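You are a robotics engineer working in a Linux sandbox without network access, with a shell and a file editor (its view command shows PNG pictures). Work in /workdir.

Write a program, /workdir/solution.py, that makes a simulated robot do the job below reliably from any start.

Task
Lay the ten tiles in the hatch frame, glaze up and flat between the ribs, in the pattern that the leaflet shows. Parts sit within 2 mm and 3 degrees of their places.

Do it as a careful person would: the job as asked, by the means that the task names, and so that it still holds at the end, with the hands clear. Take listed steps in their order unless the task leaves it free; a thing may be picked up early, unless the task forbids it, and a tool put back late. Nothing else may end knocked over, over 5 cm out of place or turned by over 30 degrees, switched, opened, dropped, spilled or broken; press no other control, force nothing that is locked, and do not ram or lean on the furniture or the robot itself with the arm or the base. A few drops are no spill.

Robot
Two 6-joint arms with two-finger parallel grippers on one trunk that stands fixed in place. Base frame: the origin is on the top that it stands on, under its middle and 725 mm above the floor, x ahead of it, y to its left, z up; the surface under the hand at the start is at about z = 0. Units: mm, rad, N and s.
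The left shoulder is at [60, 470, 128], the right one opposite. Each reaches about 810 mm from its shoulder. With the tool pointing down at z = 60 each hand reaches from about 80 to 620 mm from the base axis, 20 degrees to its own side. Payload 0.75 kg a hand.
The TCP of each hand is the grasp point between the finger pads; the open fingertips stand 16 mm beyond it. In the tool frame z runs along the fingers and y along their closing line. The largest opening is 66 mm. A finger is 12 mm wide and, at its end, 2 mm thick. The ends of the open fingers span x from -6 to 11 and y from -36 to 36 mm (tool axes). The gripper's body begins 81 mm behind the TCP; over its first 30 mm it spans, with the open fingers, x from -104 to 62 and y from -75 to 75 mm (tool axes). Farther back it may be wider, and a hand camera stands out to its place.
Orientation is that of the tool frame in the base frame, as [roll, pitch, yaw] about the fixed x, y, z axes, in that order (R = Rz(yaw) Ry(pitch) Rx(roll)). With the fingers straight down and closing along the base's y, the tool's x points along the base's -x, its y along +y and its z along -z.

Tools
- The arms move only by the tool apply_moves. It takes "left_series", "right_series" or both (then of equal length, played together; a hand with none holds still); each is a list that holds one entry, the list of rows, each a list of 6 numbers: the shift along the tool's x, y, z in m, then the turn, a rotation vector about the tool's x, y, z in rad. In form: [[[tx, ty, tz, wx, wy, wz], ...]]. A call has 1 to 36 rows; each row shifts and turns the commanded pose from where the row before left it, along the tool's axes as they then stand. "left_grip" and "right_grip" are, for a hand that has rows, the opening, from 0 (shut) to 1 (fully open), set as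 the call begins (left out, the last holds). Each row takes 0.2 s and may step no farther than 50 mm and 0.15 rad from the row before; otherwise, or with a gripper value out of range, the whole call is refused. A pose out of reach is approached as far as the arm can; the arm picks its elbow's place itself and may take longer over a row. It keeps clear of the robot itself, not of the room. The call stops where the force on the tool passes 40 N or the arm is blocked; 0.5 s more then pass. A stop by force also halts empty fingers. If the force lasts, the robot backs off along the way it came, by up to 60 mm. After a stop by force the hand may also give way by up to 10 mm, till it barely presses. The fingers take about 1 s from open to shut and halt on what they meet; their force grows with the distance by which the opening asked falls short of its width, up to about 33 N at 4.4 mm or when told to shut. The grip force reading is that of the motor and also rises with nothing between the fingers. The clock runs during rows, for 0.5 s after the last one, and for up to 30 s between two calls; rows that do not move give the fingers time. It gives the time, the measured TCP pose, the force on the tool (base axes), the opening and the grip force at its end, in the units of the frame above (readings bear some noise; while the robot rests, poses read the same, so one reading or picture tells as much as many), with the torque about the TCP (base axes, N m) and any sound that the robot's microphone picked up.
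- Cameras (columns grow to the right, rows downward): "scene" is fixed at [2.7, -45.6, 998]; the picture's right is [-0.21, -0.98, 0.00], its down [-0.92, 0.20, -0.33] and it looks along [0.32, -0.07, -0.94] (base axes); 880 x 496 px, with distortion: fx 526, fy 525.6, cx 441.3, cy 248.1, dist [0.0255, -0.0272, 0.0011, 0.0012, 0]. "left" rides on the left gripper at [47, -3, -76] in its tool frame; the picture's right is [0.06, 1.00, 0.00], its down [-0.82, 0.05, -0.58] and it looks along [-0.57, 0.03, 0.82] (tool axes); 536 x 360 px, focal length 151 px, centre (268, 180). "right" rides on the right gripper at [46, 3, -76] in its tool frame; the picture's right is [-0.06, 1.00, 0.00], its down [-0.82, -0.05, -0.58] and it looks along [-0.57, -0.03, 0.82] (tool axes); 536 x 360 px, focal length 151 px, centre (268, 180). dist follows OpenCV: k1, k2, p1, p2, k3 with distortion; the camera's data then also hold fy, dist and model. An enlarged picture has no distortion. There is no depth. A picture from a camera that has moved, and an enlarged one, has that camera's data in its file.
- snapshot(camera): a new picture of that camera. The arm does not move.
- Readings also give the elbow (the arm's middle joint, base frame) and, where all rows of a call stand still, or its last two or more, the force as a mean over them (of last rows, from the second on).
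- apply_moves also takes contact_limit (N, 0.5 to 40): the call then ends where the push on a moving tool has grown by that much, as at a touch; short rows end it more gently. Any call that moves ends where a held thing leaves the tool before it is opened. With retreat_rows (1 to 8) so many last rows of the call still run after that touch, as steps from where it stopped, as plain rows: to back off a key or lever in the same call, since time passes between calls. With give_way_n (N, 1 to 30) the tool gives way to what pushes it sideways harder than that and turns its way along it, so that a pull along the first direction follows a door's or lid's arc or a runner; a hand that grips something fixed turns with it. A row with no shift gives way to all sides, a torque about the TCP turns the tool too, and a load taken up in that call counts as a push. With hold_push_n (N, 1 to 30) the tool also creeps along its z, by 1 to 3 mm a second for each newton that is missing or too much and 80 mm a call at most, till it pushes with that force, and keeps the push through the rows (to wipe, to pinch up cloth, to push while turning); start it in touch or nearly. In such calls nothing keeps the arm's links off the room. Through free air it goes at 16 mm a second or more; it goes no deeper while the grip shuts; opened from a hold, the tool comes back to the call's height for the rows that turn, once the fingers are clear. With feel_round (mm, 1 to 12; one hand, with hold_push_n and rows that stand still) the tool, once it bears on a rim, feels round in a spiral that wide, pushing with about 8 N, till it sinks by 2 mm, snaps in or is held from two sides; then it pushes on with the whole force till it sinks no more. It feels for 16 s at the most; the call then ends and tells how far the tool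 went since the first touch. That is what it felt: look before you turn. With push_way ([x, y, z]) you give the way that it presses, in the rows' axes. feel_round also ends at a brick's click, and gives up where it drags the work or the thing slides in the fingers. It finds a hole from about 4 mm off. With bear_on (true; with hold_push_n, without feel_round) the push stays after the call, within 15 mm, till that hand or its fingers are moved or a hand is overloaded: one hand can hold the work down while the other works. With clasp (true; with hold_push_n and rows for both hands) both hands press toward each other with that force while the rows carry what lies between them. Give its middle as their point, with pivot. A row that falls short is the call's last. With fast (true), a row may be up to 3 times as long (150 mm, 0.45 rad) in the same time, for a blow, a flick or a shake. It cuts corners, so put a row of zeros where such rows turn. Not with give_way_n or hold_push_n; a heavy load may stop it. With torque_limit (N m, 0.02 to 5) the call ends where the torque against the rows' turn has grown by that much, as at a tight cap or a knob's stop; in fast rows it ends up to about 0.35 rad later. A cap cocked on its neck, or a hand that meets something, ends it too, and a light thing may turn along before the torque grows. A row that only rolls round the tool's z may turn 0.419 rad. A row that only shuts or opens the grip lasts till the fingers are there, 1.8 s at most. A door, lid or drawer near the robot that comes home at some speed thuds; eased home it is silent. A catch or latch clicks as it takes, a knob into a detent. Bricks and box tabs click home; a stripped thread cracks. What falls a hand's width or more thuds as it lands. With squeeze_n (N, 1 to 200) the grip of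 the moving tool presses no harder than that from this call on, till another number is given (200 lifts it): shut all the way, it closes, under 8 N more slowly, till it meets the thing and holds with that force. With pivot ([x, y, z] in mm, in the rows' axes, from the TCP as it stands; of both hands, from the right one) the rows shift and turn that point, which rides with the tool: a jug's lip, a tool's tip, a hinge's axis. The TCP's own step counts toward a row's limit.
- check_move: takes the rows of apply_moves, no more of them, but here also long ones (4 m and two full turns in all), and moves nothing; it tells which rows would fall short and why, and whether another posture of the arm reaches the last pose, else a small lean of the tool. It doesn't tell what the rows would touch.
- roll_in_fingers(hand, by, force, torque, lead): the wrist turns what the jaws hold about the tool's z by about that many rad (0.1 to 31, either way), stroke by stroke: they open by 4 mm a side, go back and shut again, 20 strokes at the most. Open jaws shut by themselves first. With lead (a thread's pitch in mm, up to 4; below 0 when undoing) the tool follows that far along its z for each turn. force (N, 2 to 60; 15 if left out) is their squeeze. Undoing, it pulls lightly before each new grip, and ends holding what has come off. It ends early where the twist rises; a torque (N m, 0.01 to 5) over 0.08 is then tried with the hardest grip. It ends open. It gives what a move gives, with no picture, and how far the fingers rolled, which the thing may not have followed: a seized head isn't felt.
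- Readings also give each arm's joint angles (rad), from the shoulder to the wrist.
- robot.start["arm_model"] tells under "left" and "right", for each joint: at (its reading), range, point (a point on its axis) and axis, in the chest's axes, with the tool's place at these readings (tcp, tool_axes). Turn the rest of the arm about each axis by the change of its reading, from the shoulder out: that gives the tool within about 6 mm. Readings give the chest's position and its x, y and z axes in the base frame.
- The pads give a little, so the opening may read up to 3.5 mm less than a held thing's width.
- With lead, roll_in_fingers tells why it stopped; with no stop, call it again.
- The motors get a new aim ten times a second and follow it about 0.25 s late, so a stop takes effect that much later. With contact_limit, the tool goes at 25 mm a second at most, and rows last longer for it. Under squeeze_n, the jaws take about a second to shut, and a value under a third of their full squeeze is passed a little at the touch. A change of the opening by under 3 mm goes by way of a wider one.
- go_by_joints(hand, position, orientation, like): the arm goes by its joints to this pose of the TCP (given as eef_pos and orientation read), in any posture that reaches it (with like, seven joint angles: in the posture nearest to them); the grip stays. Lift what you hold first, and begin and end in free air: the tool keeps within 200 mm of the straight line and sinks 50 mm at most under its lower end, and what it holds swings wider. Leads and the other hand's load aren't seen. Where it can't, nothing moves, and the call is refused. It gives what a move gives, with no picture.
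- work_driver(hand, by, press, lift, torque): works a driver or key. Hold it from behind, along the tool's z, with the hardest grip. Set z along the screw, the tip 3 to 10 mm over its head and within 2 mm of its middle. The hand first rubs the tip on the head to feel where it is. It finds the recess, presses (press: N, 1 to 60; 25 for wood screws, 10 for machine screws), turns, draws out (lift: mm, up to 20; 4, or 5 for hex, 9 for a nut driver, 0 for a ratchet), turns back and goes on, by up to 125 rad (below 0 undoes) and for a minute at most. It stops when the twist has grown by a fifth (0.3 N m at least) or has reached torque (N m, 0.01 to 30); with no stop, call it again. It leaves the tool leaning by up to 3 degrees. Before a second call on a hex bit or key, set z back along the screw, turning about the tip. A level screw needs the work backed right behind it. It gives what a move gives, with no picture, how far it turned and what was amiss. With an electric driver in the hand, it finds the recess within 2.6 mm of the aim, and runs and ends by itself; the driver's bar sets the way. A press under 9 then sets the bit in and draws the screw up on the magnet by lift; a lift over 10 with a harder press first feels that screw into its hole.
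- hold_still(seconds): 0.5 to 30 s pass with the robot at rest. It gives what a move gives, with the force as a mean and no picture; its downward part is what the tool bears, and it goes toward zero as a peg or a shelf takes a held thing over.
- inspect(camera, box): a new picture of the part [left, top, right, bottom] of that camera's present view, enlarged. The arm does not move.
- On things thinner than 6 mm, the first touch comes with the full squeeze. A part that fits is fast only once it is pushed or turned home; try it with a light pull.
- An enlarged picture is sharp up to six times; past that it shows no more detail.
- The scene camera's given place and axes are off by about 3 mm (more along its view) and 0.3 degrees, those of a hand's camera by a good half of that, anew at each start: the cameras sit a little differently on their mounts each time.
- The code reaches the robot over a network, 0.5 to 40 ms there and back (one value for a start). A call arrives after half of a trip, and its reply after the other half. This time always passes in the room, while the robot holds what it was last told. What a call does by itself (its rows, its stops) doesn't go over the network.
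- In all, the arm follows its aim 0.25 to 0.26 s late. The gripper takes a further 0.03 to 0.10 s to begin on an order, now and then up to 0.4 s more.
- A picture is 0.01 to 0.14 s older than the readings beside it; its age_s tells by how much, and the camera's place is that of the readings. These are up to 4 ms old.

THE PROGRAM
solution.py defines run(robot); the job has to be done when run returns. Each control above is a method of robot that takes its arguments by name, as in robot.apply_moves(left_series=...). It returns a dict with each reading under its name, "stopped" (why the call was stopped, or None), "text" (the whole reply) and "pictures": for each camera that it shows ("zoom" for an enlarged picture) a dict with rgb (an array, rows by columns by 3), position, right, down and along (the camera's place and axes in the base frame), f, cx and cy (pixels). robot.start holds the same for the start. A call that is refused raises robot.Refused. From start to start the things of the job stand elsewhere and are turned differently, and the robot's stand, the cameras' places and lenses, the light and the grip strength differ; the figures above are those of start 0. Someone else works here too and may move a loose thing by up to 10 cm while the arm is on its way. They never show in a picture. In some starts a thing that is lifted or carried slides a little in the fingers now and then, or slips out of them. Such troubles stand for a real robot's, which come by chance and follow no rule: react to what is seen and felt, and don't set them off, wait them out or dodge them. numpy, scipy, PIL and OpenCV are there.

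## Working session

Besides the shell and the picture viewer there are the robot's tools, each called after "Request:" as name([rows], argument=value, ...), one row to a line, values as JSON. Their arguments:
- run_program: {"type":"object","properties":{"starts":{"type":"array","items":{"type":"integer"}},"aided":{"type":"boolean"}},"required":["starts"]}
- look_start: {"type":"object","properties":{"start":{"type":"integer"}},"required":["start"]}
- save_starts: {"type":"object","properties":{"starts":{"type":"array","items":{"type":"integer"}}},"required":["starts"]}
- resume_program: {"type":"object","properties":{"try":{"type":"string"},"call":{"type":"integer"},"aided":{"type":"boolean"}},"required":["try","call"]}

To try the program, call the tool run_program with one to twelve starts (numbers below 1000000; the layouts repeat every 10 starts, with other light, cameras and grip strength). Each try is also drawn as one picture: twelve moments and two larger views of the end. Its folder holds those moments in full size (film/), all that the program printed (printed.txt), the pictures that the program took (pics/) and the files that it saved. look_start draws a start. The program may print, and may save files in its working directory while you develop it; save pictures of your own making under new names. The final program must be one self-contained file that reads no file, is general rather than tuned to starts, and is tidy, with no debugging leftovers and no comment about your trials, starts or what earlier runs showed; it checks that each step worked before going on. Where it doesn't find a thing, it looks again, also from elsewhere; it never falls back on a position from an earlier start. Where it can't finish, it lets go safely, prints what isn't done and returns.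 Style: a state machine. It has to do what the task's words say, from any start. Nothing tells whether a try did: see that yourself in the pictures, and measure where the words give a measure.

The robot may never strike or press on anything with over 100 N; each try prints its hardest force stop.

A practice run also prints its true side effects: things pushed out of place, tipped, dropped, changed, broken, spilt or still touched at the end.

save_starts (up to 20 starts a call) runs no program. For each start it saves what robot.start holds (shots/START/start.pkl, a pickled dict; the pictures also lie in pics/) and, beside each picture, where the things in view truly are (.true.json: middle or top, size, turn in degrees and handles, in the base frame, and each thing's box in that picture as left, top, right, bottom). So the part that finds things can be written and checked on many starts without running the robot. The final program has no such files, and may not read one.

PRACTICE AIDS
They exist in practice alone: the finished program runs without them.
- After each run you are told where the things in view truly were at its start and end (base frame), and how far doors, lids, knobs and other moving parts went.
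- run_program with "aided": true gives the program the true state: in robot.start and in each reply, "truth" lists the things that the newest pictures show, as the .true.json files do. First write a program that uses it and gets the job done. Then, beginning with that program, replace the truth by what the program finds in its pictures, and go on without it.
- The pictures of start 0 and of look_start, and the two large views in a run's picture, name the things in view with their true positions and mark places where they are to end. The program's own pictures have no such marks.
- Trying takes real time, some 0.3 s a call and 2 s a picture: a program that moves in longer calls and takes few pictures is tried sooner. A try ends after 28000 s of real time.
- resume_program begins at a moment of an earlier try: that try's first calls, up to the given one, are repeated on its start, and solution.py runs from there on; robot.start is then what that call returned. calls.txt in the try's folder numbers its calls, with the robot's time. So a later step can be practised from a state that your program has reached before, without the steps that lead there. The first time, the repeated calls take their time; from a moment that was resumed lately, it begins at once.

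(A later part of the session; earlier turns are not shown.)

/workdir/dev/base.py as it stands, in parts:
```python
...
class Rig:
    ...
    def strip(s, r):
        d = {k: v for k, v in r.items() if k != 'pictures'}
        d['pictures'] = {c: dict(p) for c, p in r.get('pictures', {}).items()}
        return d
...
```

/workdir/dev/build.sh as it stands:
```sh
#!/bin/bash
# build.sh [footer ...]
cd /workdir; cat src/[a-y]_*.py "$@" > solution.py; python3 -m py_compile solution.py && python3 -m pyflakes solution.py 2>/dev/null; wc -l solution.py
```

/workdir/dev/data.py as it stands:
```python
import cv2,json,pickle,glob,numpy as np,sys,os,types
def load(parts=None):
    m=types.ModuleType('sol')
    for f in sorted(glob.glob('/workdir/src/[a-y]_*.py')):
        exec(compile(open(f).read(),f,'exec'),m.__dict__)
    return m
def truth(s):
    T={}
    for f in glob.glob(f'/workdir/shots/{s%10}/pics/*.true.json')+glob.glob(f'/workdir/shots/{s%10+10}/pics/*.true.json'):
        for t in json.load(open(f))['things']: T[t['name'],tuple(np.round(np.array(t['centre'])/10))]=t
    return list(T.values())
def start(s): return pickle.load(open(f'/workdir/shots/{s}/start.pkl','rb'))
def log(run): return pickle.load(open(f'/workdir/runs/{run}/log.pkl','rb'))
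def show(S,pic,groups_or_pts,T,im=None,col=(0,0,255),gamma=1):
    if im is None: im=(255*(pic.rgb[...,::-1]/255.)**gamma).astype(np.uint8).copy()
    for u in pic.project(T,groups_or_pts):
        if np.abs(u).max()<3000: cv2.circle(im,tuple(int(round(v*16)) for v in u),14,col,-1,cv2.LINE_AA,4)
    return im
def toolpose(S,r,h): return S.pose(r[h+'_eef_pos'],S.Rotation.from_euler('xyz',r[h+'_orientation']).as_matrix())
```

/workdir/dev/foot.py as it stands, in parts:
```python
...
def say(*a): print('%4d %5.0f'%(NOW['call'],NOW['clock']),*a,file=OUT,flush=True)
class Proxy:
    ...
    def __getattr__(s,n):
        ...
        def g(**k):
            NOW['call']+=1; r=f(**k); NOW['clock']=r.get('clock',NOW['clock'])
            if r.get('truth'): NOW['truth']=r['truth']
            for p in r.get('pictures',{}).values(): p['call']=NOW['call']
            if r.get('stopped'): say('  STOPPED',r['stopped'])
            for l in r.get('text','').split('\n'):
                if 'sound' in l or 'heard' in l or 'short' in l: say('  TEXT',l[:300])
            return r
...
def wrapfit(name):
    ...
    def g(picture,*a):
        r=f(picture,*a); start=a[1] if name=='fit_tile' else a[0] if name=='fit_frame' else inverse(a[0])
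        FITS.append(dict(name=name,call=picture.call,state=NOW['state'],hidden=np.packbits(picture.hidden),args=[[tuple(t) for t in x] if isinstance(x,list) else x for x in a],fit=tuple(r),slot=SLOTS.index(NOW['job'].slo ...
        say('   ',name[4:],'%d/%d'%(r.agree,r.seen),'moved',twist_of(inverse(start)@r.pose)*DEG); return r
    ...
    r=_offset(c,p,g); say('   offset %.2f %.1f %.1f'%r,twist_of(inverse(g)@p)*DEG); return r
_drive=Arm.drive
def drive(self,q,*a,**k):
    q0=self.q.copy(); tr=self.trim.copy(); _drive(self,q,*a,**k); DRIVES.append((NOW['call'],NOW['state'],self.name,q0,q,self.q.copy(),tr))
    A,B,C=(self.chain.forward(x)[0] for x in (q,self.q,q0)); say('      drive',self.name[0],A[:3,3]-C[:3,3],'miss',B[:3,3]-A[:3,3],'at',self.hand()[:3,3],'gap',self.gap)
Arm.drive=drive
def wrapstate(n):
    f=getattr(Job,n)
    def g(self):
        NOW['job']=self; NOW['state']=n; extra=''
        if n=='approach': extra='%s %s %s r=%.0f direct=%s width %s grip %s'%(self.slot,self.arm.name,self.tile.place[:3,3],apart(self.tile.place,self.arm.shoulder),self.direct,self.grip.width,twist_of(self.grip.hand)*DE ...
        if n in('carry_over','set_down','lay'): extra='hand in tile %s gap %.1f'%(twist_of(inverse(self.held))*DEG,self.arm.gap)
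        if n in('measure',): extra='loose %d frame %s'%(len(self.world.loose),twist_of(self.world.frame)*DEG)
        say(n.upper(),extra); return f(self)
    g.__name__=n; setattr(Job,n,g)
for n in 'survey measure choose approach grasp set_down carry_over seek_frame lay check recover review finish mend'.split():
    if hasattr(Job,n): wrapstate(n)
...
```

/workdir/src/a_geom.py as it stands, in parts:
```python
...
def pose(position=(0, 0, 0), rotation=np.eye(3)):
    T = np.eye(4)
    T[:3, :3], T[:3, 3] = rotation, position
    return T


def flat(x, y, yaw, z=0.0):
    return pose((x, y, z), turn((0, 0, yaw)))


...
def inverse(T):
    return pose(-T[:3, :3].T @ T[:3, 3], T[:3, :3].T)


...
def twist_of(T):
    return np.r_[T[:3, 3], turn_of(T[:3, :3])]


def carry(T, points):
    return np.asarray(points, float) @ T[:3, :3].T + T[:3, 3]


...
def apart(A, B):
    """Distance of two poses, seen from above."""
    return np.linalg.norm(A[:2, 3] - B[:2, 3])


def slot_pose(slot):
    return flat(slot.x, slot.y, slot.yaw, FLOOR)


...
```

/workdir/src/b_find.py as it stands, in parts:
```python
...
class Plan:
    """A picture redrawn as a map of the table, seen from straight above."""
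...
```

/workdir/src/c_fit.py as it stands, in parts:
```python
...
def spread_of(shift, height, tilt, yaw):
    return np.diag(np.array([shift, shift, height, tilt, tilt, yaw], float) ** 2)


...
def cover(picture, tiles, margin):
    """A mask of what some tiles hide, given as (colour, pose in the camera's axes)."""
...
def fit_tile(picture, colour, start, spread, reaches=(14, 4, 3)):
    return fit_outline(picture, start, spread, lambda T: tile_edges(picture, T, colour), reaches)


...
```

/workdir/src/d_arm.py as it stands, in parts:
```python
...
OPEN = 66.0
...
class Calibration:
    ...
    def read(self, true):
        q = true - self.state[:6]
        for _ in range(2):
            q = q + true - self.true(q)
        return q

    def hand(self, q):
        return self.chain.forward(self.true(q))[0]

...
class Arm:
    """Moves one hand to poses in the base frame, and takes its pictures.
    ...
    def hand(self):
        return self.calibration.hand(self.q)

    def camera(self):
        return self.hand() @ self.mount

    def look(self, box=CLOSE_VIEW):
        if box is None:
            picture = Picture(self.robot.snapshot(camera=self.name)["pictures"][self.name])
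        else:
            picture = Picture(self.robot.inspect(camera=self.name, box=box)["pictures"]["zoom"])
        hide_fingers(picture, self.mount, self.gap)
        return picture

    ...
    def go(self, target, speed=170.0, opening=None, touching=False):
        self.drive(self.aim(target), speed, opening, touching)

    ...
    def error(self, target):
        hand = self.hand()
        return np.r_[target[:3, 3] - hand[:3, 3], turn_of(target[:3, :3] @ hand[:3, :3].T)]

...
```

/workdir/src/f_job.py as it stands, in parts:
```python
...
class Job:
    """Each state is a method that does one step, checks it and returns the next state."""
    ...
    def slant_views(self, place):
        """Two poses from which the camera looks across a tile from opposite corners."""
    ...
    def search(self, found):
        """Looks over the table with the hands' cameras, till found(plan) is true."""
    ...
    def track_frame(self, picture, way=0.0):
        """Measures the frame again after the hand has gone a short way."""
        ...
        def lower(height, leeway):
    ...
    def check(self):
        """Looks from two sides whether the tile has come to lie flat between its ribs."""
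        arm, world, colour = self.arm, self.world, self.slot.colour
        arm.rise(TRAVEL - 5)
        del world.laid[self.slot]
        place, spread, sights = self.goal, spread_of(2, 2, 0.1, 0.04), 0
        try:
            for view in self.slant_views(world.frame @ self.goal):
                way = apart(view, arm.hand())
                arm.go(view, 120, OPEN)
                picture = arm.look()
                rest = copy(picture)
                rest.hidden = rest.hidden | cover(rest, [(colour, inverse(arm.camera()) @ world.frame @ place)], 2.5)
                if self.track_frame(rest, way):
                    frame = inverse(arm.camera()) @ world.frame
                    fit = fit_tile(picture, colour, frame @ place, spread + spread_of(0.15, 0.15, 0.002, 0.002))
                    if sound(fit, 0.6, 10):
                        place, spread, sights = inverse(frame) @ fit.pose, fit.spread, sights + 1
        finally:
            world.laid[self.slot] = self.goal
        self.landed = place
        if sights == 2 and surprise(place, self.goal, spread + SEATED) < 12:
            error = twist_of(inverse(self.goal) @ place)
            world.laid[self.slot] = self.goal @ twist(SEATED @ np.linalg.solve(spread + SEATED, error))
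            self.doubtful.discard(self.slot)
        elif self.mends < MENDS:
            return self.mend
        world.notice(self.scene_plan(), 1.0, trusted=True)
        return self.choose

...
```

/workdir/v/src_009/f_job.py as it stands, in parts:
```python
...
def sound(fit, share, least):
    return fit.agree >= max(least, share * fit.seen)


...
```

```bash
cd /workdir; python3 - <<'E'
p='src/f_job.py'; s=open(p).read()
a=s.index("        del world.laid[self.slot]\n"); b=s.index("        self.landed = place\n")
s=s[:a]+'''        place, spread, sights = self.goal, spread_of(2, 2, 0.1, 0.04), 0
        for view in self.slant_views(world.frame @ self.goal):
            way = apart(view, arm.hand())
            arm.go(view, 120, OPEN)
            picture = arm.look()
            rest = copy(picture)
            rest.hidden = rest.hidden | cover(rest, [(colour, inverse(arm.camera()) @ world.frame @ place)], 2.5)
            if self.track_frame(rest, way):
                frame = inverse(arm.camera()) @ world.frame
                fit = fit_tile(picture, colour, frame @ place, spread + spread_of(0.15, 0.15, 0.002, 0.002))
                if sound(fit, 0.6, 10):
                    place, spread, sights = inverse(frame) @ fit.pose, fit.spread, sights + 1
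'''+s[b:]
open(p,'w').write(s)
p='dev/foot.py'; s=open(p).read()
s=s.replace("tr=self.trim.copy(); ","tr=self.friction.state.copy(); ")
s=s.replace("mount=NOW['job'].arm.mount,","mount=NOW['job'].arm.mount,camera=NOW['job'].arm.camera(),truth=NOW['truth'],")
s=s.replace("_drive=Arm.drive","""_surprise=surprise
def surprise(T,E,S):
    r=_surprise(T,E,S)
    if NOW['state']=='check' or r>10: say('   surprise %.1f'%r,twist_of(inverse(E)@T)*DEG,'sd',np.sqrt(np.diag(S))*DEG)
    return r
def true_tile(job):
    if not NOW['truth']: return ''
    T=NOW['truth']; T=T['things'] if isinstance(T,dict) else T
    F=[t for t in T if 'frame' in t['name']]; tiles=[t for t in T if 'tile' in t['name']]
    if not F or not tiles: return ''
    F=flat(*F[0]['centre'][:2],np.radians(F[0]['yaw']))@pose((0,-8.5,0))
    if F[:3,0]@job.world.frame[:3,0]<0: F=F@pose((0,8.5,0))@flat(0,0,np.pi)@pose((0,-8.5,0))
    G=F@slot_pose(job.slot); t=min(tiles,key=lambda t:apart(pose(t['centre']),G))
    return 'TRUE %s tilt %s z %s at %s'%(job.slot.colour,t['tilt'],t['foot_top_z'],carry(inverse(G),t['centre'])[:2])
_drive=Arm.drive""")
s=s.replace("say(n.upper(),extra); return f(self)","""say(n.upper(),extra); r=f(self)
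        if n=='check': say('  ',true_tile(self),'mends',self.mends,'->',r.__name__)
        return r""")
s=s.replace("'survey measure choose","'seek_tile survey measure choose")
s=s.replace("def wrapstate","""_rub=Arm.rub
def rub(self,target,strokes):
    _rub(self,target,strokes); say('      rubbed: hand-target',-self.error(target)[:3],'force',NOW.get('force_'+self.name))
Arm.rub=rub
def wrapstate""")
s=s.replace("            if r.get('truth')","            for h in('left','right'): NOW['force_'+h]=r.get(h+'_force',NOW.get('force_'+h))\n            if r.get('truth')")
open(p,'w').write(s)
E
cat > dev/exp_off.py <<'E'
RNG=np.random.default_rng(5)
_lay=Job.lay
def lay(self):
    g=self.goal
    if RNG.random()<.65:
        a=RNG.uniform(0,2*np.pi); d=RNG.uniform(1.3,2.4)*np.array([np.cos(a),np.sin(a)]); self.goal=g@flat(*d,0); say('   BIAS',d)
    r=_lay(self); self.goal=g
    if self.slot in self.world.laid: self.world.laid[self.slot]=g
    return r
lay.__name__='lay'; Job.lay=lay
E
cat > dev/brief.py <<'E'
import sys,re
# brief.py run [from to]: state lines, weak fits, last offset before a state change
L=open(f'/workdir/runs/{sys.argv[1]}/log.txt').read().split('\n'); lo,hi=(int(sys.argv[2]),int(sys.argv[3])) if len(sys.argv)>2 else (0,1e9)
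for i,l in enumerate(L):
    if not re.match(r' *\d+ +\d+ ',l): print(l[:200]); continue
    if not lo<=int(l.split()[0])<=hi: continue
    m=re.search(r'(tile|frame|fingers) (\d+)/(\d+)',l)
    l=re.sub(r' +',' ',l)
    if m:
        if int(m[2])<.65*int(m[3]) or int(m[2])<8: print(l[:90])
    elif 'offset' in l:
        if re.search('CHECK|CHOOSE|MEND|CARRY|BIAS',L[i+1]): print(l[:90])
    elif 'drive' not in l and not re.search('CHOOSE|GRASP|CHECK|MEND|LAY',l): print(re.sub(r"Slot\(colour='(\w+)', x=(-?\d+), y=(-?\d+), yaw=[\d.]+\)",r'\1(\2,\3)',l)[:120])
E
dev/build.sh dev/foot.py dev/exp_off.py; cd dev; python3 t_plan.py | tail -12
```

```text
1704 solution.py
0 7s yelL r365 c0 via[175.  45.] | yelR r528 c0 >r340 c0 | bluR r151 c10 >r379 c0 | blaR r321 c0 >r423 c0 | redL r366 c0 via[190.  45.] | redR r531 c0 >r405 c0 | redL r475 c0 via[175.  30.] | redR r513 c0 >r296 c0 | blaR r339 c0 >r317 c1 | teaR r501 c0 >r362 c1 | teaL r601 c19 via[190.  15.] | teaR r502 c0 >r372 c1 | creR r230 c0 >r437 c1 | creR r409 c5 >r285 c1
1 7s yelL r442 c0 via[295.  45.] | yelR r566 c3 >r377 c0 | bluR r261 c0 >r423 c0 | blaR r224 c0 >r455 c0 | redL r315 c0 via[295.  30.] | redR r553 c1 >r442 c0 | redL r522 c0 via[295.  30.] | redR r553 c1 >r342 c0 | blaR r312 c0 >r366 c1 | teaR r552 c1 >r384 c1 | teaL r570 c19 p8 >r568 c2 | creR r247 c0 >r481 c1 | creR r356 c0 >r319 c1
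2 5s yelL r401 c0 via[175. -15.] | yelR r469 c0 >r413 c0 | bluR r263 c0 >r461 c0 | blaR r269 c0 >r489 c0 | redR r591 c4 >r477 c0 | redL r280 c0 via[175. -15.] | redR r469 c0 >r382 c0 | blaR r389 c1 >r407 c1 | teaR r560 c2 >r416 c2 | teaL r489 c3 >r557 c3 | creR r257 c0 >r519 c1 | creR r360 c1 >r355 c1
3 6s yelL r445 c0 via[160. -45.] | yelR r437 c0 >r345 c0 | bluR r248 c0 >r395 c0 | blaR r335 c0 >r417 c0 | redR r582 c3 >r407 c0 | redL r382 c0 via[175. -30.] | redR r455 c0 >r320 c0 | blaR r466 c5 >r346 c1 | teaR r541 c0 >r341 c2 | teaL r510 c5 via[175.  15.] | teaR r498 c0 >r410 c1 | creR r349 c0 >r452 c1 | creR r157 c8 >r288 c1
4 6s yelL r201 c1 >r498 c0 | bluR r391 c0 via[160.  60.] | bluL r422 c0 >r480 c0 | blaR r254 c0 via[160.  45.] | blaL r437 c0 >r543 c2 | redL r283 c0 >r518 c1 | redL r446 c7 >r455 c1 | blaR r561 c9 via[160.  60.] | blaL r422 c0 >r445 c1 | teaL r249 c0 >r556 c3 | teaL r419 c6 >r423 c1 | creL r511 c1 >r494 c3 | creR r428 c1 >r547 c2
5 7s yelL r404 c0 via[175. -15.] | yelR r469 c0 >r347 c0 | bluR r155 c6 >r389 c0 | blaR r240 c0 >r429 c0 | redL r313 c0 via[190.   0.] | redR r488 c0 >r412 c0 | redL r565 c6 via[190.   0.] | redR r488 c0 >r306 c0 | blaR r443 c8 >r328 c1 | teaR r570 c3 >r364 c1 | teaL r462 c2 via[190.  15.] | teaR r502 c0 >r386 c1 | creR r247 c0 >r447 c1 | creR r411 c4 >r290 c1
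6 5s yelL r306 c0 >r497 c0 | bluR r381 c0 via[160.  30.] | bluL r451 c0 >r460 c0 | blaR r489 c0 via[160. -30.] | blaL r510 c0 >r510 c0 | redL r243 c0 >r490 c0 | redL r377 c0 >r474 c0 | blaR r417 c3 via[160. -30.] | blaL r510 c0 >r453 c1 | teaL r234 c0 >r552 c2 | teaL r449 c8 >r405 c1 | creR r414 c0 via[160.   0.] | creL r481 c0 >r448 c1 | creR r549 c11 >r517 c1
7 5s yelL r334 c0 via[160.   0.] | yelR r481 c0 >r451 c0 | bluR r224 c0 >r493 c0 | blaR r298 c0 >r532 c0 | redL r249 c0 via[175. -30.] | redR r455 c0 >r516 c0 | redL r431 c0 via[175. -30.] | redR r455 c0 >r411 c0 | blaR r457 c3 >r433 c1 | teaL r378 c0 via[160.   0.] | teaR r481 c0 >r465 c1 | teaL r467 c6 >r530 c2 | creR r313 c0 >r551 c2 | creR r396 c3 >r394 c1
8 5s yelL r461 c1 via[190. -45.] | yelR r445 c0 >r411 c0 | bluR r209 c0 >r454 c0 | blaR r313 c0 >r491 c1 | redL r348 c0 via[175. -30.] | redR r455 c0 >r476 c0 | redL r601 c10 via[175. -30.] | redR r455 c0 >r372 c0 | blaR r349 c0 >r395 c1 | teaR r545 c1 >r423 c1 | teaL r568 c18 via[190.   0.] | teaR r488 c0 >r454 c1 | creR r173 c4 >r512 c1 | creR r433 c7 LEAF27 >r353 c1
9 6s yelL r316 c0 via[175. -45.] | yelR r440 c0 >r421 c0 | bluR r218 c0 >r463 c0 | blaR r268 c0 >r502 c0 | redL r402 c0 via[175. -45.] | redR r440 c0 >r486 c0 | redL r428 c0 via[175. -45.] | redR r440 c0 >r380 c0 | blaR r373 c1 LEAF33 >r403 c1 | teaR r530 c1 >r435 c1 | teaL r478 c3 via[175.   0.] | teaR r484 c0 >r460 c1 | creR r340 c0 >r521 c1 | creR r380 c1 >r364 c1
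```

Request:
run_program(starts=[10,11,14,16], aided=true)

```text
start 10: the program ran to its end; ended at 1092 s after 704 calls; force stops 2, the hardest at 49 N; side effects: none; picture: runs/010_start10/film.png
truly, at the start (base frame, mm): hatch frame middle [294.0, -190.0, 7.0], turned -88.0 degrees; long tile middle [260.0, -356.0, 5.0], turned 5.0 degrees; long tile middle [522.0, 86.0, 5.0], turned -60.0 degrees; long tile middle [469.0, -467.0, 5.0], turned -67.0 degrees; long tile middle [266.0, -13.0, 5.0], turned 25.0 degrees; square tile middle [211.0, -460.0, 5.0], turned -70.0 degrees; square tile middle [287.0, 184.0, 5.0], turned -63.0 degrees; narrow tile middle [351.0, 94.0, 5.0], turned -97.0 degrees; narrow tile middle [375.0, -346.0, 5.0], turned 15.0 degrees; narrow tile middle [181.0, 125.0, 5.0], turned 17.0 degrees; narrow tile middle [380.0, -445.0, 5.0], turned -12.0 degrees; leaflet middle [667.0, -254.0, 133.0], turned -86.0 degrees
truly, at the end (base frame, mm): hatch frame middle [294.0, -190.0, 7.0], turned -88.0 degrees; long tile middle [340.0, -240.0, 13.0], turned -88.0 degrees; long tile middle [233.0, -139.0, 13.0], turned -88.0 degrees; long tile middle [263.0, -269.0, 13.0], turned -178.0 degrees; long tile middle [309.0, -111.0, 13.0], turned 2.0 degrees; square tile middle [285.0, -164.0, 13.0], turned 92.0 degrees; square tile middle [287.0, -216.0, 13.0], turned -88.0 degrees; narrow tile middle [234.0, -204.0, 13.0], turned 2.0 degrees; narrow tile middle [324.0, -162.0, 13.0], turned -88.0 degrees; narrow tile middle [240.0, -228.0, 18.0], turned -174.0 degrees; narrow tile middle [351.0, -161.0, 13.0], turned -88.0 degrees
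lay was interrupted: stopped in row 4 (right hand): the held thing left the tool; the commanded pose is now the measured one
carry_over was interrupted: stopped in row 6 (right hand): the held thing left the tool; the commanded pose is now the measured one
mend was interrupted: stopped in row 5 (right hand): the force on the tool passed its limit at 49 N (the readings are from after the stop); the commanded pose is now the measured one
mend was interrupted: stopped in row 13 (right hand): the force on the tool passed its limit at 46 N (the readings are from after the stop); the commanded pose is now the measured one
Not done: no tile is seated for yellow at (26, 0), black at (-26, 65), red at (39, -52), black at (13, -52), teal at (52, 52), teal at (-52, -52)

start 11: the program ran to its end; ended at 1111 s after 782 calls; force stops 1, the hardest at 40 N; side effects: none; picture: runs/010_start11/film.png
truly, at the start (base frame, mm): hatch frame middle [279.0, -131.0, 7.0], turned -94.0 degrees; long tile middle [244.0, -306.0, 5.0], turned -14.0 degrees; long tile middle [521.0, 135.0, 5.0], turned -57.0 degrees; long tile middle [413.0, -519.0, 5.0], turned -69.0 degrees; long tile middle [183.0, 68.0, 5.0], turned -5.0 degrees; square tile middle [320.0, -490.0, 5.0], turned -75.0 degrees; square tile middle [334.0, 123.0, 5.0], turned -95.0 degrees; narrow tile middle [412.0, 84.0, 5.0], turned -52.0 degrees; narrow tile middle [352.0, -360.0, 5.0], turned 25.0 degrees; narrow tile middle [208.0, 192.0, 5.0], turned -1.0 degrees; narrow tile middle [266.0, -559.0, 5.0], turned 33.0 degrees; leaflet middle [623.0, -213.0, 133.0], turned -108.0 degrees
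truly, at the end (base frame, mm): hatch frame middle [279.0, -133.0, 7.0], turned -96.0 degrees; long tile middle [318.0, -188.0, 13.0], turned -96.0 degrees; long tile middle [224.0, -75.0, 13.0], turned -95.0 degrees; long tile middle [304.0, -56.0, 13.0], turned -6.0 degrees; long tile middle [237.0, -206.0, 13.0], turned 174.0 degrees; square tile middle [273.0, -106.0, 13.0], turned -6.0 degrees; square tile middle [268.0, -158.0, 13.0], turned -96.0 degrees; narrow tile middle [218.0, -139.0, 13.0], turned -5.0 degrees; narrow tile middle [311.0, -110.0, 13.0], turned 84.0 degrees; narrow tile middle [215.0, -165.0, 13.0], turned 174.0 degrees; narrow tile middle [337.0, -112.0, 13.0], turned 84.0 degrees
lay was interrupted: stopped in row 4 (right hand): the force on the tool passed its limit at 40 N (the readings are from after the stop); the commanded pose is now the measured one
Not done: no tile is seated for black at (-26, 65), black at (13, -52), teal at (52, 52), cream at (-78, 26)

start 14: the program ran to its end; ended at 1353 s after 735 calls; force stops 0; side effects: none; picture: runs/010_start14/film.png
truly, at the start (base frame, mm): hatch frame middle [358.0, 73.0, 7.0], turned -124.0 degrees; long tile middle [152.0, -33.0, 5.0], turned -11.0 degrees; long tile middle [478.0, 437.0, 5.0], turned -95.0 degrees; long tile middle [430.0, -255.0, 5.0], turned -85.0 degrees; long tile middle [211.0, 272.0, 5.0], turned -2.0 degrees; square tile middle [278.0, -145.0, 5.0], turned -57.0 degrees; square tile middle [257.0, 432.0, 5.0], turned -95.0 degrees; narrow tile middle [483.0, 329.0, 5.0], turned -96.0 degrees; narrow tile middle [487.0, -107.0, 5.0], turned -31.0 degrees; narrow tile middle [341.0, 505.0, 5.0], turned 8.0 degrees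; narrow tile middle [184.0, -248.0, 5.0], turned -22.0 degrees; leaflet middle [680.0, 74.0, 133.0], turned -92.0 degrees
truly, at the end (base frame, mm): hatch frame middle [359.0, 73.0, 7.0], turned -124.0 degrees; long tile middle [338.0, 151.0, 13.0], turned 56.0 degrees; long tile middle [478.0, 437.0, 5.0], turned -95.0 degrees; long tile middle [287.0, 28.0, 13.0], turned -34.0 degrees; long tile middle [418.0, 127.0, 13.0], turned -34.0 degrees; square tile middle [366.0, 100.0, 13.0], turned -124.0 degrees; square tile middle [337.0, 56.0, 13.0], turned -124.0 degrees; narrow tile middle [318.0, 81.0, 21.0], turned -44.0 degrees; narrow tile middle [287.0, 74.0, 13.0], turned -34.0 degrees; narrow tile middle [399.0, 77.0, 13.0], turned -124.0 degrees; narrow tile middle [420.0, 63.0, 13.0], turned -124.0 degrees
Not done: no tile is seated for black at (-26, 65), red at (-26, 39), black at (13, -52), teal at (52, 52), teal at (-52, -52), cream at (-78, 26), cream at (78, -26)

start 16: the program ran to its end; ended at 1255 s after 632 calls; force stops 1, the hardest at 40 N; side effects: none; picture: runs/010_start16/film.png
truly, at the start (base frame, mm): hatch frame middle [329.0, 67.0, 7.0], turned -102.0 degrees; long tile middle [284.0, -122.0, 5.0], turned 7.0 degrees; long tile middle [487.0, 330.0, 5.0], turned -74.0 degrees; long tile middle [505.0, -148.0, 5.0], turned -89.0 degrees; long tile middle [137.0, 249.0, 5.0], turned 30.0 degrees; square tile middle [350.0, -223.0, 5.0], turned -84.0 degrees; square tile middle [358.0, 400.0, 5.0], turned -106.0 degrees; narrow tile middle [372.0, 258.0, 5.0], turned -110.0 degrees; narrow tile middle [415.0, -133.0, 5.0], turned -3.0 degrees; narrow tile middle [302.0, 488.0, 5.0], turned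 25.0 degrees; narrow tile middle [447.0, -315.0, 5.0], turned -16.0 degrees; leaflet middle [678.0, 19.0, 133.0], turned -88.0 degrees
truly, at the end (base frame, mm): hatch frame middle [320.0, 38.0, 7.0], turned -97.0 degrees; long tile middle [267.0, 97.0, 13.0], turned -97.0 degrees; long tile middle [487.0, 330.0, 5.0], turned -74.0 degrees; long tile middle [162.0, 38.0, 5.0], turned -90.0 degrees; long tile middle [347.0, 113.0, 13.0], turned 173.0 degrees; square tile middle [315.0, 66.0, 13.0], turned -97.0 degrees; square tile middle [313.0, 14.0, 15.0], turned 175.0 degrees; narrow tile middle [380.0, 58.0, 13.0], turned -97.0 degrees; narrow tile middle [255.0, 7.0, 13.0], turned -7.0 degrees; narrow tile middle [354.0, 61.0, 13.0], turned 83.0 degrees; narrow tile middle [258.0, 33.0, 13.0], turned -7.0 degrees
lay was interrupted: stopped in row 5 (right hand): the force on the tool passed its limit at 40 N (the readings are from after the stop); the commanded pose is now the measured one
Not done: no tile is seated for black at (-26, 65), black at (13, -52), teal at (52, 52), teal at (-52, -52), cream at (-78, 26), cream at (78, -26)
```

```bash
cd /workdir/runs; for r in 010_start10 010_start11; do echo == $r; grep -E "BIAS|TRUE|surprise|STOPPED|rubbed|real|Trace" $r/log.txt | sed -E 's/ +/ /g; s/sd \[.*//' | cut -c1-110 | awk '/surprise/{printf "%s", $0; next} {print}' | head -75; done
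```

```text
== 010_start10
 35 102 surprise 57.0 [ 0. -0.1 -3.5 -0.4 -0. 0. ]  74 155 surprise 15.8 [-0.2 -0.4 -0.5 -0.4 -0.2 0.1]  74 155 TRUE yellow tilt 0 z [8.0, 18.0] at [ 0.7 -0.4] mends 0 -> mend
 77 163 rubbed: hand-target [1.1 0.6 4.1] force [-2.5, -3.2, 18.4]
 83 170 surprise 15.7 [ 0.5 0.2 -0.5 -0.4 -0.2 0.1]  83 170 TRUE yellow tilt 0 z [8.0, 18.0] at [-0.3 -0.4] mends 1 -> mend
 86 179 rubbed: hand-target [0.2 0.5 4.5] force [-3.1, -2.7, 19.7]
 92 186 surprise 19.7 [ 0.8 0.3 -0.5 -0.4 -0.2 0. ]  92 186 TRUE yellow tilt 0 z [8.0, 18.0] at [-0.3 0.6] mends 2 -> mend
 95 194 rubbed: hand-target [-0.2 0.4 4.1] force [1.7, -1.1, 18.2]
 101 201 surprise 13.3 [ 0. 0.3 -0.5 -0.4 -0.2 -0.1]  101 201 TRUE yellow tilt 0 z [8.0, 18.0] at [-0.3 -0.4] mends 3 -> mend
 104 210 rubbed: hand-target [ 2.1 -2.1 4.4] force [-1.5, -2.9, 19.2]
 110 216 surprise 20.6 [ 0.9 0.3 -0.5 -0.5 -0.2 0. ]  111 216 TRUE yellow tilt 0 z [8.0, 18.0] at [-0.3 0.6] mends 4 -> choose
 161 272 STOPPED stopped in row 4 (right hand): the held thing left the tool; the commanded pose is now the me
 198 323 STOPPED stopped in row 6 (right hand): the held thing left the tool; the commanded pose is now the me
 217 356 BIAS [-0.3 1.3]
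 237 378 surprise 3.9 [ 0.5 0.2 -0.1 0.1 0.4 -0. ]  238 378 TRUE blue tilt 0 z [8.0, 18.0] at [-0.3 -0.6] mends 0 -> choose
 250 397 BIAS [-1.1 0.7]
 252 399 surprise 16.7 [ 0. 0.1 -0.5 5.1 -0.2 -0.2]  263 411 TRUE black tilt 0 z [8.0, 18.0] at [ 0.9 -0.6] mends 0 -> mend
 266 420 rubbed: hand-target [1. 0.1 1.3] force [-0.3, 2.8, 13.6]
 272 426 TRUE black tilt 0 z [8.0, 18.0] at [1. 0.4] mends 1 -> mend
 275 435 rubbed: hand-target [-1.5 -0.1 1.6] force [-4.3, -2.1, 11.3]
 281 442 TRUE black tilt 0 z [8.0, 18.0] at [-0. 0.4] mends 2 -> mend
 285 451 rubbed: hand-target [-1.5 -0.5 2.9] force [-0.1, 1.3, 10.9]
 291 458 TRUE black tilt 0 z [8.0, 18.0] at [-0. 0.4] mends 3 -> mend
 294 466 rubbed: hand-target [ 0.6 -3.1 2.9] force [-3.3, -1.2, 13.6]
 301 473 TRUE black tilt 0 z [8.0, 18.0] at [-0. 0.4] mends 4 -> choose
 313 493 BIAS [ 2. -0.]
 343 525 surprise 95.4 [ 1.5 -0.9 1.4 -2.1 -4.1 -1.1]  343 525 TRUE red tilt 4 z [8.0, 21.0] at [ 1. -0.6] mends 0 -> mend
 346 534 rubbed: hand-target [1. 0.7 3.6] force [-4.6, -8.3, 13.7]
 352 541 surprise 5.6 [-0.6 -0.1 -0. -2.3 0.3 0.3]  353 541 TRUE red tilt 0 z [8.0, 18.0] at [0.1 0.4] mends 1 -> choose
 381 595 surprise 30.3 [ 1.9 -0.4 -3.4 0.1 -6.2 0.1]  381 595 BIAS [-2.2 0.9]
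 383 597 surprise 21.1 [ 1. -0.1 0.4 0. 11.6 0.3]  390 604 surprise 16.0 [-0.7 -0. -0.3 0.1 6.1 0.1]  396 613 TRUE red tilt 13 z [8.0, 29.0] at [ 7.1 -1.2] mends 0 -> mend
 399 618 STOPPED stopped in row 5 (right hand): the force on the tool passed its limit at 49 N (the readings a
 451 697 TRUE black tilt 0 z [8.0, 18.0] at [1. 0.1] mends 0 -> mend
 454 706 rubbed: hand-target [-0.1 0.7 2.7] force [1.3, -4.4, 20.0]
 460 712 TRUE black tilt 0 z [8.0, 18.0] at [1. 1.1] mends 1 -> mend
 463 721 rubbed: hand-target [-0.8 -1. 2.8] force [-6.5, -7.6, 15.4]
 469 728 TRUE black tilt 0 z [8.0, 18.0] at [0. 1.1] mends 2 -> mend
 472 737 rubbed: hand-target [-1.2 0.1 3.1] force [0.9, -3.5, 20.9]
 478 744 TRUE black tilt 0 z [8.0, 18.0] at [0. 1.1] mends 3 -> mend
 481 750 STOPPED stopped in row 13 (right hand): the force on the tool passed its limit at 46 N (the readings 
 511 794 surprise 24.7 [-0.9 0. 0.5 0.7 -0.8 0.5]  511 794 TRUE teal tilt 0 z [8.0, 18.0] at [-0.4 0.7] mends 0 -> mend
 514 803 rubbed: hand-target [ 0.2 -0.1 5.4] force [-3.3, -4.1, 19.6]
 520 809 surprise 18.9 [-1.1 0.3 0.3 -0.2 -0.6 0.4]  520 809 TRUE teal tilt 0 z [8.0, 18.0] at [-0.4 0.7] mends 1 -> mend
 523 818 rubbed: hand-target [-0.7 -1.6 5.3] force [-1.9, -4.3, 21.2]
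 529 825 surprise 19.9 [-1. 0.2 0.1 0. -0.8 0.4]  529 825 TRUE teal tilt 0 z [8.0, 18.0] at [-0.4 0.7] mends 2 -> mend
 532 833 rubbed: hand-target [-1.7 -0.3 5.6] force [-6.1, -2.6, 15.8]
 538 840 surprise 24.0 [-0.8 -0.1 0.4 -0. -0.9 0.3]  538 840 TRUE teal tilt 0 z [8.0, 18.0] at [-0.4 0.7] mends 3 -> mend
 541 849 rubbed: hand-target [-2.1 -1.9 5.2] force [-4.6, -2.1, 22.0]
 547 855 surprise 20.7 [-1. 0.2 0. -0.6 -0.7 0.3]  548 855 TRUE teal tilt 0 z [8.0, 18.0] at [-0.4 0.7] mends 4 -> choose
 582 912 BIAS [-2. 0.1]
 586 917 surprise 64.7 [-0.7 -0.1 0.2 -0. 5.7 -0.3]  591 922 surprise 36.9 [-0.4 0.1 0.1 -0.2 4.3 0.2]  594 925 surprise 32.6 [-0.9 0.1 0.3 -0. 3.8 0.2]  599 930 surprise 23.7 [-0.4 -0. -0. 0. 3.4 -0.1]  605 941 TRUE teal tilt 2 z [8.0, 22.0] at [2.9 0.2] mends 0 -> mend
 608 950 rubbed: hand-target [0.6 3.3 3.1] force [2.1, 1.9, 18.2]
 614 956 TRUE teal tilt 0 z [8.0, 18.0] at [-0.1 0.3] mends 1 -> mend
 617 965 rubbed: hand-target [-1.1 -0.1 6.7] force [-1.6, -3.5, 19.1]
 623 972 TRUE teal tilt 0 z [8.0, 18.0] at [-0.1 0.3] mends 2 -> mend
 627 982 rubbed: hand-target [-1.3 -1.8 6.6] force [-0.9, -6.3, 19.5]
 633 989 TRUE teal tilt 0 z [8.0, 18.0] at [-1.1 0.3] mends 3 -> mend
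 636 997 rubbed: hand-target [ 0.2 -2.1 6.2] force [-3.5, -9.0, 18.6]
 643 1004 TRUE teal tilt 0 z [8.0, 18.0] at [-1.1 1.3] mends 4 -> choose
 655 1018 BIAS [-1.5 -0.5]
 670 1037 surprise 9.8 [-0.1 0. -0.2 1.1 0.3 -0.1]  671 1037 TRUE cream tilt 0 z [8.0, 18.0] at [0.2 0.4] mends 0 -> choose
 702 1085 surprise 8.8 [-0.5 0.4 0.1 -0.5 0.2 0. ]  703 1085 TRUE cream tilt 0 z [8.0, 18.0] at [0.8 0.1] mends 0 -> choose
 704 1092 real 1743 cpu 73
== 010_start11
 65 106 surprise 12.1 [-0.3 -0.1 -0.3 0.5 0.4 0.2]  65 106 TRUE yellow tilt 0 z [8.0, 18.0] at [-0.4 0.3] mends 0 -> mend
 68 115 rubbed: hand-target [0. 0.6 4.4] force [-4.8, -7.0, 11.9]
 74 122 surprise 15.7 [-0.9 -0.4 -0.3 0.4 0.3 0. ]  74 122 TRUE yellow tilt 0 z [8.0, 18.0] at [-0.4 0.3] mends 1 -> mend
 77 130 rubbed: hand-target [-0.4 -0.5 4.5] force [-2.0, -3.1, 15.4]
 83 137 surprise 15.3 [-0.5 -0.3 -0.3 0.4 0.4 -0.1]  83 137 TRUE yellow tilt 0 z [8.0, 18.0] at [-0.4 0.3] mends 2 -> mend
 86 145 rubbed: hand-target [-1.7 -0.7 4.4] force [-4.1, -7.8, 15.4]
 92 152 surprise 10.3 [-0.1 -0.2 -0.3 0.4 0.4 -0.1]  93 152 TRUE yellow tilt 0 z [8.0, 18.0] at [-0.4 0.3] mends 3 -> choose
 116 182 surprise 4.6 [-0. 0.1 -0.1 0.5 -0.4 -0.1]  117 182 TRUE blue tilt 0 z [8.0, 18.0] at [0.5 0.7] mends 0 -> choose
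 127 199 surprise 13.6 [-0. -0.4 -0.4 4.1 -0. -0.1]  127 199 BIAS [-0.3 1.3]
 129 202 surprise 27.5 [ 0. -0.3 -0.6 6. -0.1 -0.2]  131 204 surprise 28.9 [ 0. 0.2 0.7 -6.5 0. 0.1]  135 208 surprise 55.5 [ 0. 0.5 2.1 -11.1 0. 0.2]  140 213 surprise 61.3 [ 0. -0.4 3.6 -6.6 -0. 0.2]  146 219 surprise 12.8 [ 0.1 0.2 2. -0.8 -0. 0. ]  152 225 surprise 30.3 [-0. -0.3 2.8 -3.4 -0. -0.2]  184 257 surprise 58.2 [-0. -3.2 2.1 -0.6 -0.1 -0. ]  184 257 BIAS [-1.1 0.7]
 186 258 surprise 10.3 [ 0. -0.1 1.7 -1.1 -0. -0.1]  203 278 STOPPED stopped in row 4 (right hand): the force on the tool passed its limit at 40 N (the readings a
 206 282 surprise 28.9 [-0. 0.8 -2.7 5.1 -0.1 -0.1]  208 283 BIAS [ 2. -0.]
 210 284 surprise 26.8 [-0. 0.6 -1.9 4.6 -0.1 -0.1]  214 288 surprise 113.6 [-0. 3.5 -1.8 12.7 0.1 0. ]  273 348 surprise 104.3 [-0. -0.7 -1. 10.5 0.1 0.1]  273 348 BIAS [-2.2 0.9]
 275 349 surprise 160.1 [-0. -0.9 -0.5 11.5 -0.1 -0. ]  279 355 surprise 14.6 [-0. -0.5 0.1 3.1 0.1 0. ]  299 375 surprise 126.0 [ 0. 0.9 0. -10.3 0.1 0. ]  305 382 surprise 117.8 [-0. -0.6 -0.3 9.2 -0.1 -0. ]  323 403 surprise 106.9 [ 0. 0.7 0.2 -9.9 0.1 0.1]  329 410 surprise 150.6 [ 0. 1.2 0.8 -13.1 -0. -0.1]  337 421 surprise 94.4 [-0. -0.6 -0.9 10. 0. 0.1]  339 423 surprise 156.8 [-0. -0.8 -0.5 11.2 -0.1 -0.1]  341 425 surprise 72.4 [ 0. 0.5 0.4 -9.4 0.3 0.3]  357 444 TRUE black tilt 9 z [8.0, 21.0] at [-0.2 1.1] mends 0 -> mend
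 360 452 rubbed: hand-target [-1. -2.1 1. ] force [-4.6, -5.2, 8.8]
 365 458 TRUE black tilt 0 z [8.0, 18.0] at [-1.2 1. ] mends 1 -> mend
 370 469 rubbed: hand-target [-1.9 0.8 4.2] force [-5.9, -7.9, 11.0]
 376 475 TRUE black tilt 0 z [8.0, 18.0] at [-1.1 -0. ] mends 2 -> mend
 380 485 rubbed: hand-target [-0.9 -0.4 2.3] force [-3.8, -4.5, 9.9]
 386 492 TRUE black tilt 0 z [8.0, 18.0] at [-1.1 -0. ] mends 3 -> mend
 390 501 rubbed: hand-target [-1.1 -2.9 1.8] force [-1.7, -4.9, 12.8]
 397 508 TRUE black tilt 0 z [8.0, 18.0] at [-1.1 -0. ] mends 4 -> choose
 423 541 surprise 5.7 [-0.6 0.3 0.1 2.2 0.1 -0.1]  424 541 TRUE red tilt 0 z [8.0, 18.0] at [-0.3 -0.1] mends 0 -> choose
 462 603 BIAS [-2. 0.1]
 474 616 surprise 56.1 [-1.3 0.1 1.1 -1.5 2.6 -0.5]  474 616 TRUE red tilt 3 z [8.0, 21.0] at [0.2 0.5] mends 0 -> mend
 477 625 rubbed: hand-target [ 1.3 -0.1 4. ] force [-2.5, -2.2, 18.1]
 483 632 surprise 2.9 [ 0. 0.1 -0.1 -1.8 -0.2 0.1]  484 632 TRUE red tilt 0 z [8.0, 18.0] at [1.2 0.6] mends 1 -> choose
 515 689 BIAS [-1.5 -0.5]
 525 701 TRUE black tilt 0 z [8.0, 18.0] at [ 0.7 -1.3] mends 0 -> mend
 528 709 rubbed: hand-target [0. 0.5 3.2] force [-0.9, -8.1, 19.2]
 534 716 TRUE black tilt 0 z [8.0, 18.0] at [ 0.6 -0.3] mends 1 -> mend
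 538 725 rubbed: hand-target [-0.8 -0.2 3.1] force [-1.4, -11.4, 18.8]
 544 732 TRUE black tilt 0 z [8.0, 18.0] at [ 0.6 -0.3] mends 2 -> mend
 547 741 rubbed: hand-target [-2.3 2.7 3.1] force [-3.6, -9.1, 13.2]
 553 747 TRUE black tilt 0 z [8.0, 18.0] at [ 0.6 -0.3] mends 3 -> mend
 556 756 rubbed: hand-target [-2.9 1.9 3.1] force [-1.0, -4.3, 19.6]
 563 762 TRUE black tilt 0 z [8.0, 18.0] at [0.5 0.7] mends 4 -> choose
 586 795 surprise 16.3 [ 0.2 0.3 -0.2 0.3 0.8 -0. ]  586 795 TRUE teal tilt 0 z [8.0, 18.0] at [-0.4 1.1] mends 0 -> mend
 589 803 rubbed: hand-target [ 0.5 -0.1 4.3] force [-2.1, -2.2, 16.7]
 595 810 surprise 27.3 [ 0.5 -0. -0.6 0.8 0.7 0.1]  595 810 TRUE teal tilt 0 z [8.0, 18.0] at [-1.4 1. ] mends 1 -> mend
 598 819 rubbed: hand-target [ 0.2 -0.6 5. ] force [-5.8, -7.0, 15.7]
 604 825 surprise 31.3 [ 0.5 -0.3 -0.6 0.8 0.8 0.2]  604 825 TRUE teal tilt 0 z [8.0, 18.0] at [-1.4 1. ] mends 2 -> mend
 607 834 rubbed: hand-target [-1.4 0.7 5.1] force [-5.4, -5.8, 15.9]
 613 840 surprise 33.6 [ 0.5 -0.3 -0.6 1. 0.7 0.2]  613 840 TRUE teal tilt 0 z [8.0, 18.0] at [-1.3 0. ] mends 3 -> mend
 616 849 rubbed: hand-target [0.1 0.1 5. ] force [-4.4, -2.5, 15.9]
 622 855 surprise 36.6 [ 0.5 -0.3 -0.7 1.2 0.6 0.1]  623 855 TRUE teal tilt 0 z [8.0, 18.0] at [-1.3 0. ] mends 4 -> choose
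 638 882 BIAS [-1. -2.]
 658 917 surprise 11.3 [ 0.2 -0.6 0.1 1.3 -0.1 -0.4]  659 917 TRUE teal tilt 0 z [8.0, 18.0] at [ 1.1 -0.2] mends 0 -> choose
 676 947 BIAS [ 1.8 -1.4]
 689 962 TRUE cream tilt 0 z [8.0, 18.0] at [-1.6 0.1] mends 0 -> mend
 693 973 rubbed: hand-target [-0.4 0.4 4.7] force [-0.3, -0.7, 14.8]
 699 980 TRUE cream tilt 0 z [8.0, 18.0] at [-1.7 1.1] mends 1 -> mend
 703 991 rubbed: hand-target [ 0. -0.2 5.1] force [-6.5, -11.2, 10.8]
 709 998 TRUE cream tilt 0 z [8.0, 18.0] at [-1.7 1.1] mends 2 -> mend
 713 1009 rubbed: hand-target [-0.7 0.3 4.9] force [-5.1, -10.3, 11.3]
 719 1016 TRUE cream tilt 0 z [8.0, 18.0] at [-0.7 1.2] mends 3 -> mend
 723 1028 rubbed: hand-target [ 1.3 -0.2 5. ] force [1.5, 1.3, 16.8]
 730 1035 TRUE cream tilt 0 z [8.0, 18.0] at [-0.7 1.2] mends 4 -> choose
 755 1069 BIAS [-0.3 -1.3]
 771 1090 TRUE cream tilt 4 z [8.0, 21.0] at [ 0.6 -1. ] mends 0 -> mend
 774 1098 rubbed: hand-target [-0.1 0.8 4.3] force [-5.0, -7.8, 21.2]
 780 1105 surprise 6.0 [ 0. 0.3 0.1 0.1 0.4 -0.1]  781 1105 TRUE cream tilt 0 z [8.0, 18.0] at [0.4 1. ] mends 1 -> choose
 782 1111 real 1909 cpu 84
```

```bash
cd /workdir/dev; cat > story.py <<'E'
import sys,re
# story.py run...: one short token per state, one line per slot
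for run in sys.argv[1:]:
    L=open(f'/workdir/runs/{run}/log.txt').read().split('\n'); print('==',run,end=''); slot=None; sur='-'; out=''; looks=0
    for l in L:
        m=re.match(r' *(\d+) +(\d+) +(.*)',l)
        if not m:
            if l.strip(): print('\n',l[:200],end='')
            continue
        c,t,x=m.groups(); w=x.split()[0] if x.split() else ''
        if w=='APPROACH':
            s=re.search(r"colour='(\w+)', x=(-?\d+), y=(-?\d+), yaw=[\d.]+\) (\w)",x)
            if s.groups()[:3]!=slot: slot=s.groups()[:3]; print('\n%s %ss %s(%s,%s):'%(c,t,*slot),end='')
            print(' A%s%s'%(s[4],re.search(r'width (\d+)',x)[1] if slot[0] in('red','black') else ''),end='')
        elif w=='surprise': sur=x.split()[1].split('.')[0]
        elif w=='CHECK':
            sur='-'
            if looks: print('(%d)'%looks,end=''); looks=0
        elif w=='offset': looks+=1
        elif w=='TRUE':
            m=re.search(r'tilt (\d+) z \[(-?\d+).0, (\d+)',x); print(' [%s %s]'%(sur,'ok' if m.groups()==('0','8','18') else 'RIDE%s/%s'%(m[1],m[3])),end='')
        elif w=='STOPPED': print(' STOP@%s:%s'%(c,'slip' if 'left the tool' in x else re.search(r'\d+ N',x)[0] if ' N' in x else x[20:70]),end='')
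        elif w in('SET_DOWN','CARRY_OVER','LAY','SEEK_TILE','SEEK_FRAME','SURVEY','RECOVER','MEND','GRASP','REVIEW','BIAS'):
            if looks: print('(%d)'%looks,end=''); looks=0
            print(' '+{'SET_DOWN':'down','CARRY_OVER':'c','LAY':'lay','GRASP':'g','MEND':'rub','BIAS':'*'}.get(w,w.lower()+'@'+c),end='')
        elif w=='real': print('\n',c,t,x)
E
python3 story.py 010_start1{0,1,4,6}
```

```text
== 010_start10 survey@0
23 84s yellow(26,0): Al g down Ar g c lay(4) [15 ok] rub [15 ok] rub [19 ok] rub [13 ok] rub [20 ok]
111 216s blue(-26,0): Ar g c lay STOP@161:slip(5) recover@161 seek_tile@164 Ar g c STOP@198:slip recover@198 seek_tile@200 Ar Ar g c * lay(5) [3 ok]
238 378s black(-26,65): Ar49 g c * lay(3) [- ok] rub [- ok] rub [- ok] rub [- ok] rub [- ok]
301 473s red(-26,39): Ar49 g c * lay(6) [95 RIDE4/21] rub [5 ok]
354 545s red(39,-52): Al49 g down Ar23 g c * lay(3) [- RIDE13/29] rub STOP@399:49 N recover@399 survey@402
405 631s black(13,-52): Al23 g down Ar49 g c lay(3) [- ok] rub [- ok] rub [- ok] rub [- ok] rub STOP@481:46 N recover@481 survey@484
487 761s teal(52,52): Ar g c lay(3) [24 ok] rub [18 ok] rub [19 ok] rub [24 ok] rub [20 ok]
549 860s teal(-52,-52): Al g down Ar g c * lay(5) [- RIDE2/22] rub [- ok] rub [- ok] rub [- ok] rub [- ok]
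643 1004s cream(-78,26): Ar g c * lay(4) [9 ok]
671 1037s cream(78,-26): Ar g c lay(4) [8 ok] review@703
 704 1092 real 1743 cpu 73
== 010_start11 survey@0
11 35s yellow(26,0): Al g down Ar g c lay(4) [12 ok] rub [15 ok] rub [15 ok] rub [10 ok]
93 152s blue(-26,0): Ar g c lay(3) [4 ok]
117 182s black(-26,65): Ar49 g c * lay(10) c * lay STOP@203:40 N(4) recover@203 c * lay(12) c * lay(11) c lay(4) [- RIDE9/21] rub [- ok] rub [- ok] rub [- ok] rub [- ok]
398 510s red(-26,39): Ar49 g c lay(3) [5 ok]
425 546s red(39,-52): Al49 g down Ar23 g c * lay(3) [56 RIDE3/21] rub [2 ok]
485 638s black(13,-52): Al49 g down Ar49 g c * lay(2) [- ok] rub [- ok] rub [- ok] rub [- ok] rub [- ok]
563 762s teal(52,52): Ar g c lay(3) [16 ok] rub [27 ok] rub [31 ok] rub [33 ok] rub [36 ok]
624 861s teal(-52,-52): Al g c * lay(4) [11 ok]
661 928s cream(-78,26): Ar g c * lay(3) [- ok] rub [- ok] rub [- ok] rub [- ok] rub [- ok]
730 1035s cream(78,-26): Ar g c * lay(3) [- RIDE4/21] rub [6 ok] review@781
 782 1111 real 1909 cpu 84
== 010_start14 survey@0
10 27s yellow(26,0): Al g c lay(2) [5 ok]
34 64s blue(-26,0): Ar g down Al g c lay(3) [9 ok]
82 139s black(-26,65): Ar49 g down Al23 g c * lay(10) [- ok] rub [28 ok] rub [44 ok] rub [- ok] rub [31 ok]
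199 304s red(-26,39): Al49 g c * lay(2) [23 ok] rub [22 ok] rub [21 ok] rub [29 ok] rub [20 ok]
260 418s red(39,-52): Ar23 g down Al23 g c * lay(5) [45 RIDE3/21] rub [7 ok]
329 526s black(13,-52): Al23 Al23 g Al23 Al23 g c * lay(6) [- RIDE13/29] rub [- RIDE14/30] rub [- RIDE16/31] rub [- RIDE21/36] rub [- ok]
426 664s teal(52,52): Al g c seek_frame@442 c seek_frame@446 c seek_frame@450 c seek_frame@454 c seek_frame@458 c seek_frame@462 c seek_frame@466 c seek_frame@470 c seek_frame@474 c seek_frame@478 c seek_frame@482 down
488 855s teal(-52,-52): Al g c seek_frame@498 c lay(2) seek_frame@510 c lay seek_frame@517 c * lay(1) seek_frame@526 c * lay seek_frame@533 c lay seek_frame@540 c seek_frame@544 c * lay seek_frame@551 c seek_frame@555 c * lay(2) [42 RIDE2/22] rub [53 ok] rub [57 ok] rub [60 ok] rub [62 ok]
606 1109s cream(-78,26): Al g c seek_frame@616 c * lay(4) [- RIDE4/21] rub [- ok] rub [- ok] rub [20 ok] rub [- ok]
675 1232s cream(78,-26): Ar g c * lay(2) [- ok] rub [- ok] rub [- ok] rub [- ok] rub [- ok] review@734
 735 1353 real 2332 cpu 157
== 010_start16 survey@0
10 28s yellow(26,0): Al g c lay(5) [5 ok]
46 77s blue(-26,0): Ar g down Al g c lay(3) [8 ok]
91 141s black(-26,65): Al23 g c * lay(5) [- ok] rub [- ok] rub [- ok] rub [- ok] rub [- ok]
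168 252s red(-26,39): Al49 g c * lay(3) [6 ok]
194 292s red(39,-52): Ar23 g c * lay(3) [7 ok]
228 334s black(13,-52): Ar49 g c * lay STOP@258:40 N(4) recover@258 c lay(4) [- ok] rub [- ok] rub [- ok] rub [- ok] rub [- ok]
315 471s teal(52,52): Ar g c lay seek_frame@331 c * lay seek_frame@338 c seek_frame@342 c * lay(1) seek_frame@351 c seek_frame@355 c lay seek_frame@362 c * lay seek_frame@369 c * lay seek_frame@376 c * lay seek_frame@383 c * lay seek_frame@390 c * lay seek_frame@397 down
405 750s teal(-52,-52): Al g c * lay(3) [44 ok] rub [30 ok] rub [76 ok] rub [32 ok] rub [39 ok]
471 853s cream(-78,26): Al g c lay(1) seek_frame@492 c seek_frame@496 c * lay seek_frame@503 c seek_frame@507 c seek_frame@511 c * lay(4) [403 RIDE2/22] rub [188 RIDE1/20] rub [21 ok] rub [26 ok] rub [16 ok]
573 1042s cream(78,-26): Ar g c seek_frame@585 c seek_frame@589 c seek_frame@593 c seek_frame@597 c seek_frame@601 c seek_frame@605 c seek_frame@609 c seek_frame@613 c seek_frame@617 c seek_frame@621 c seek_frame@625 down review@631
 632 1255 real 2260 cpu 166
```

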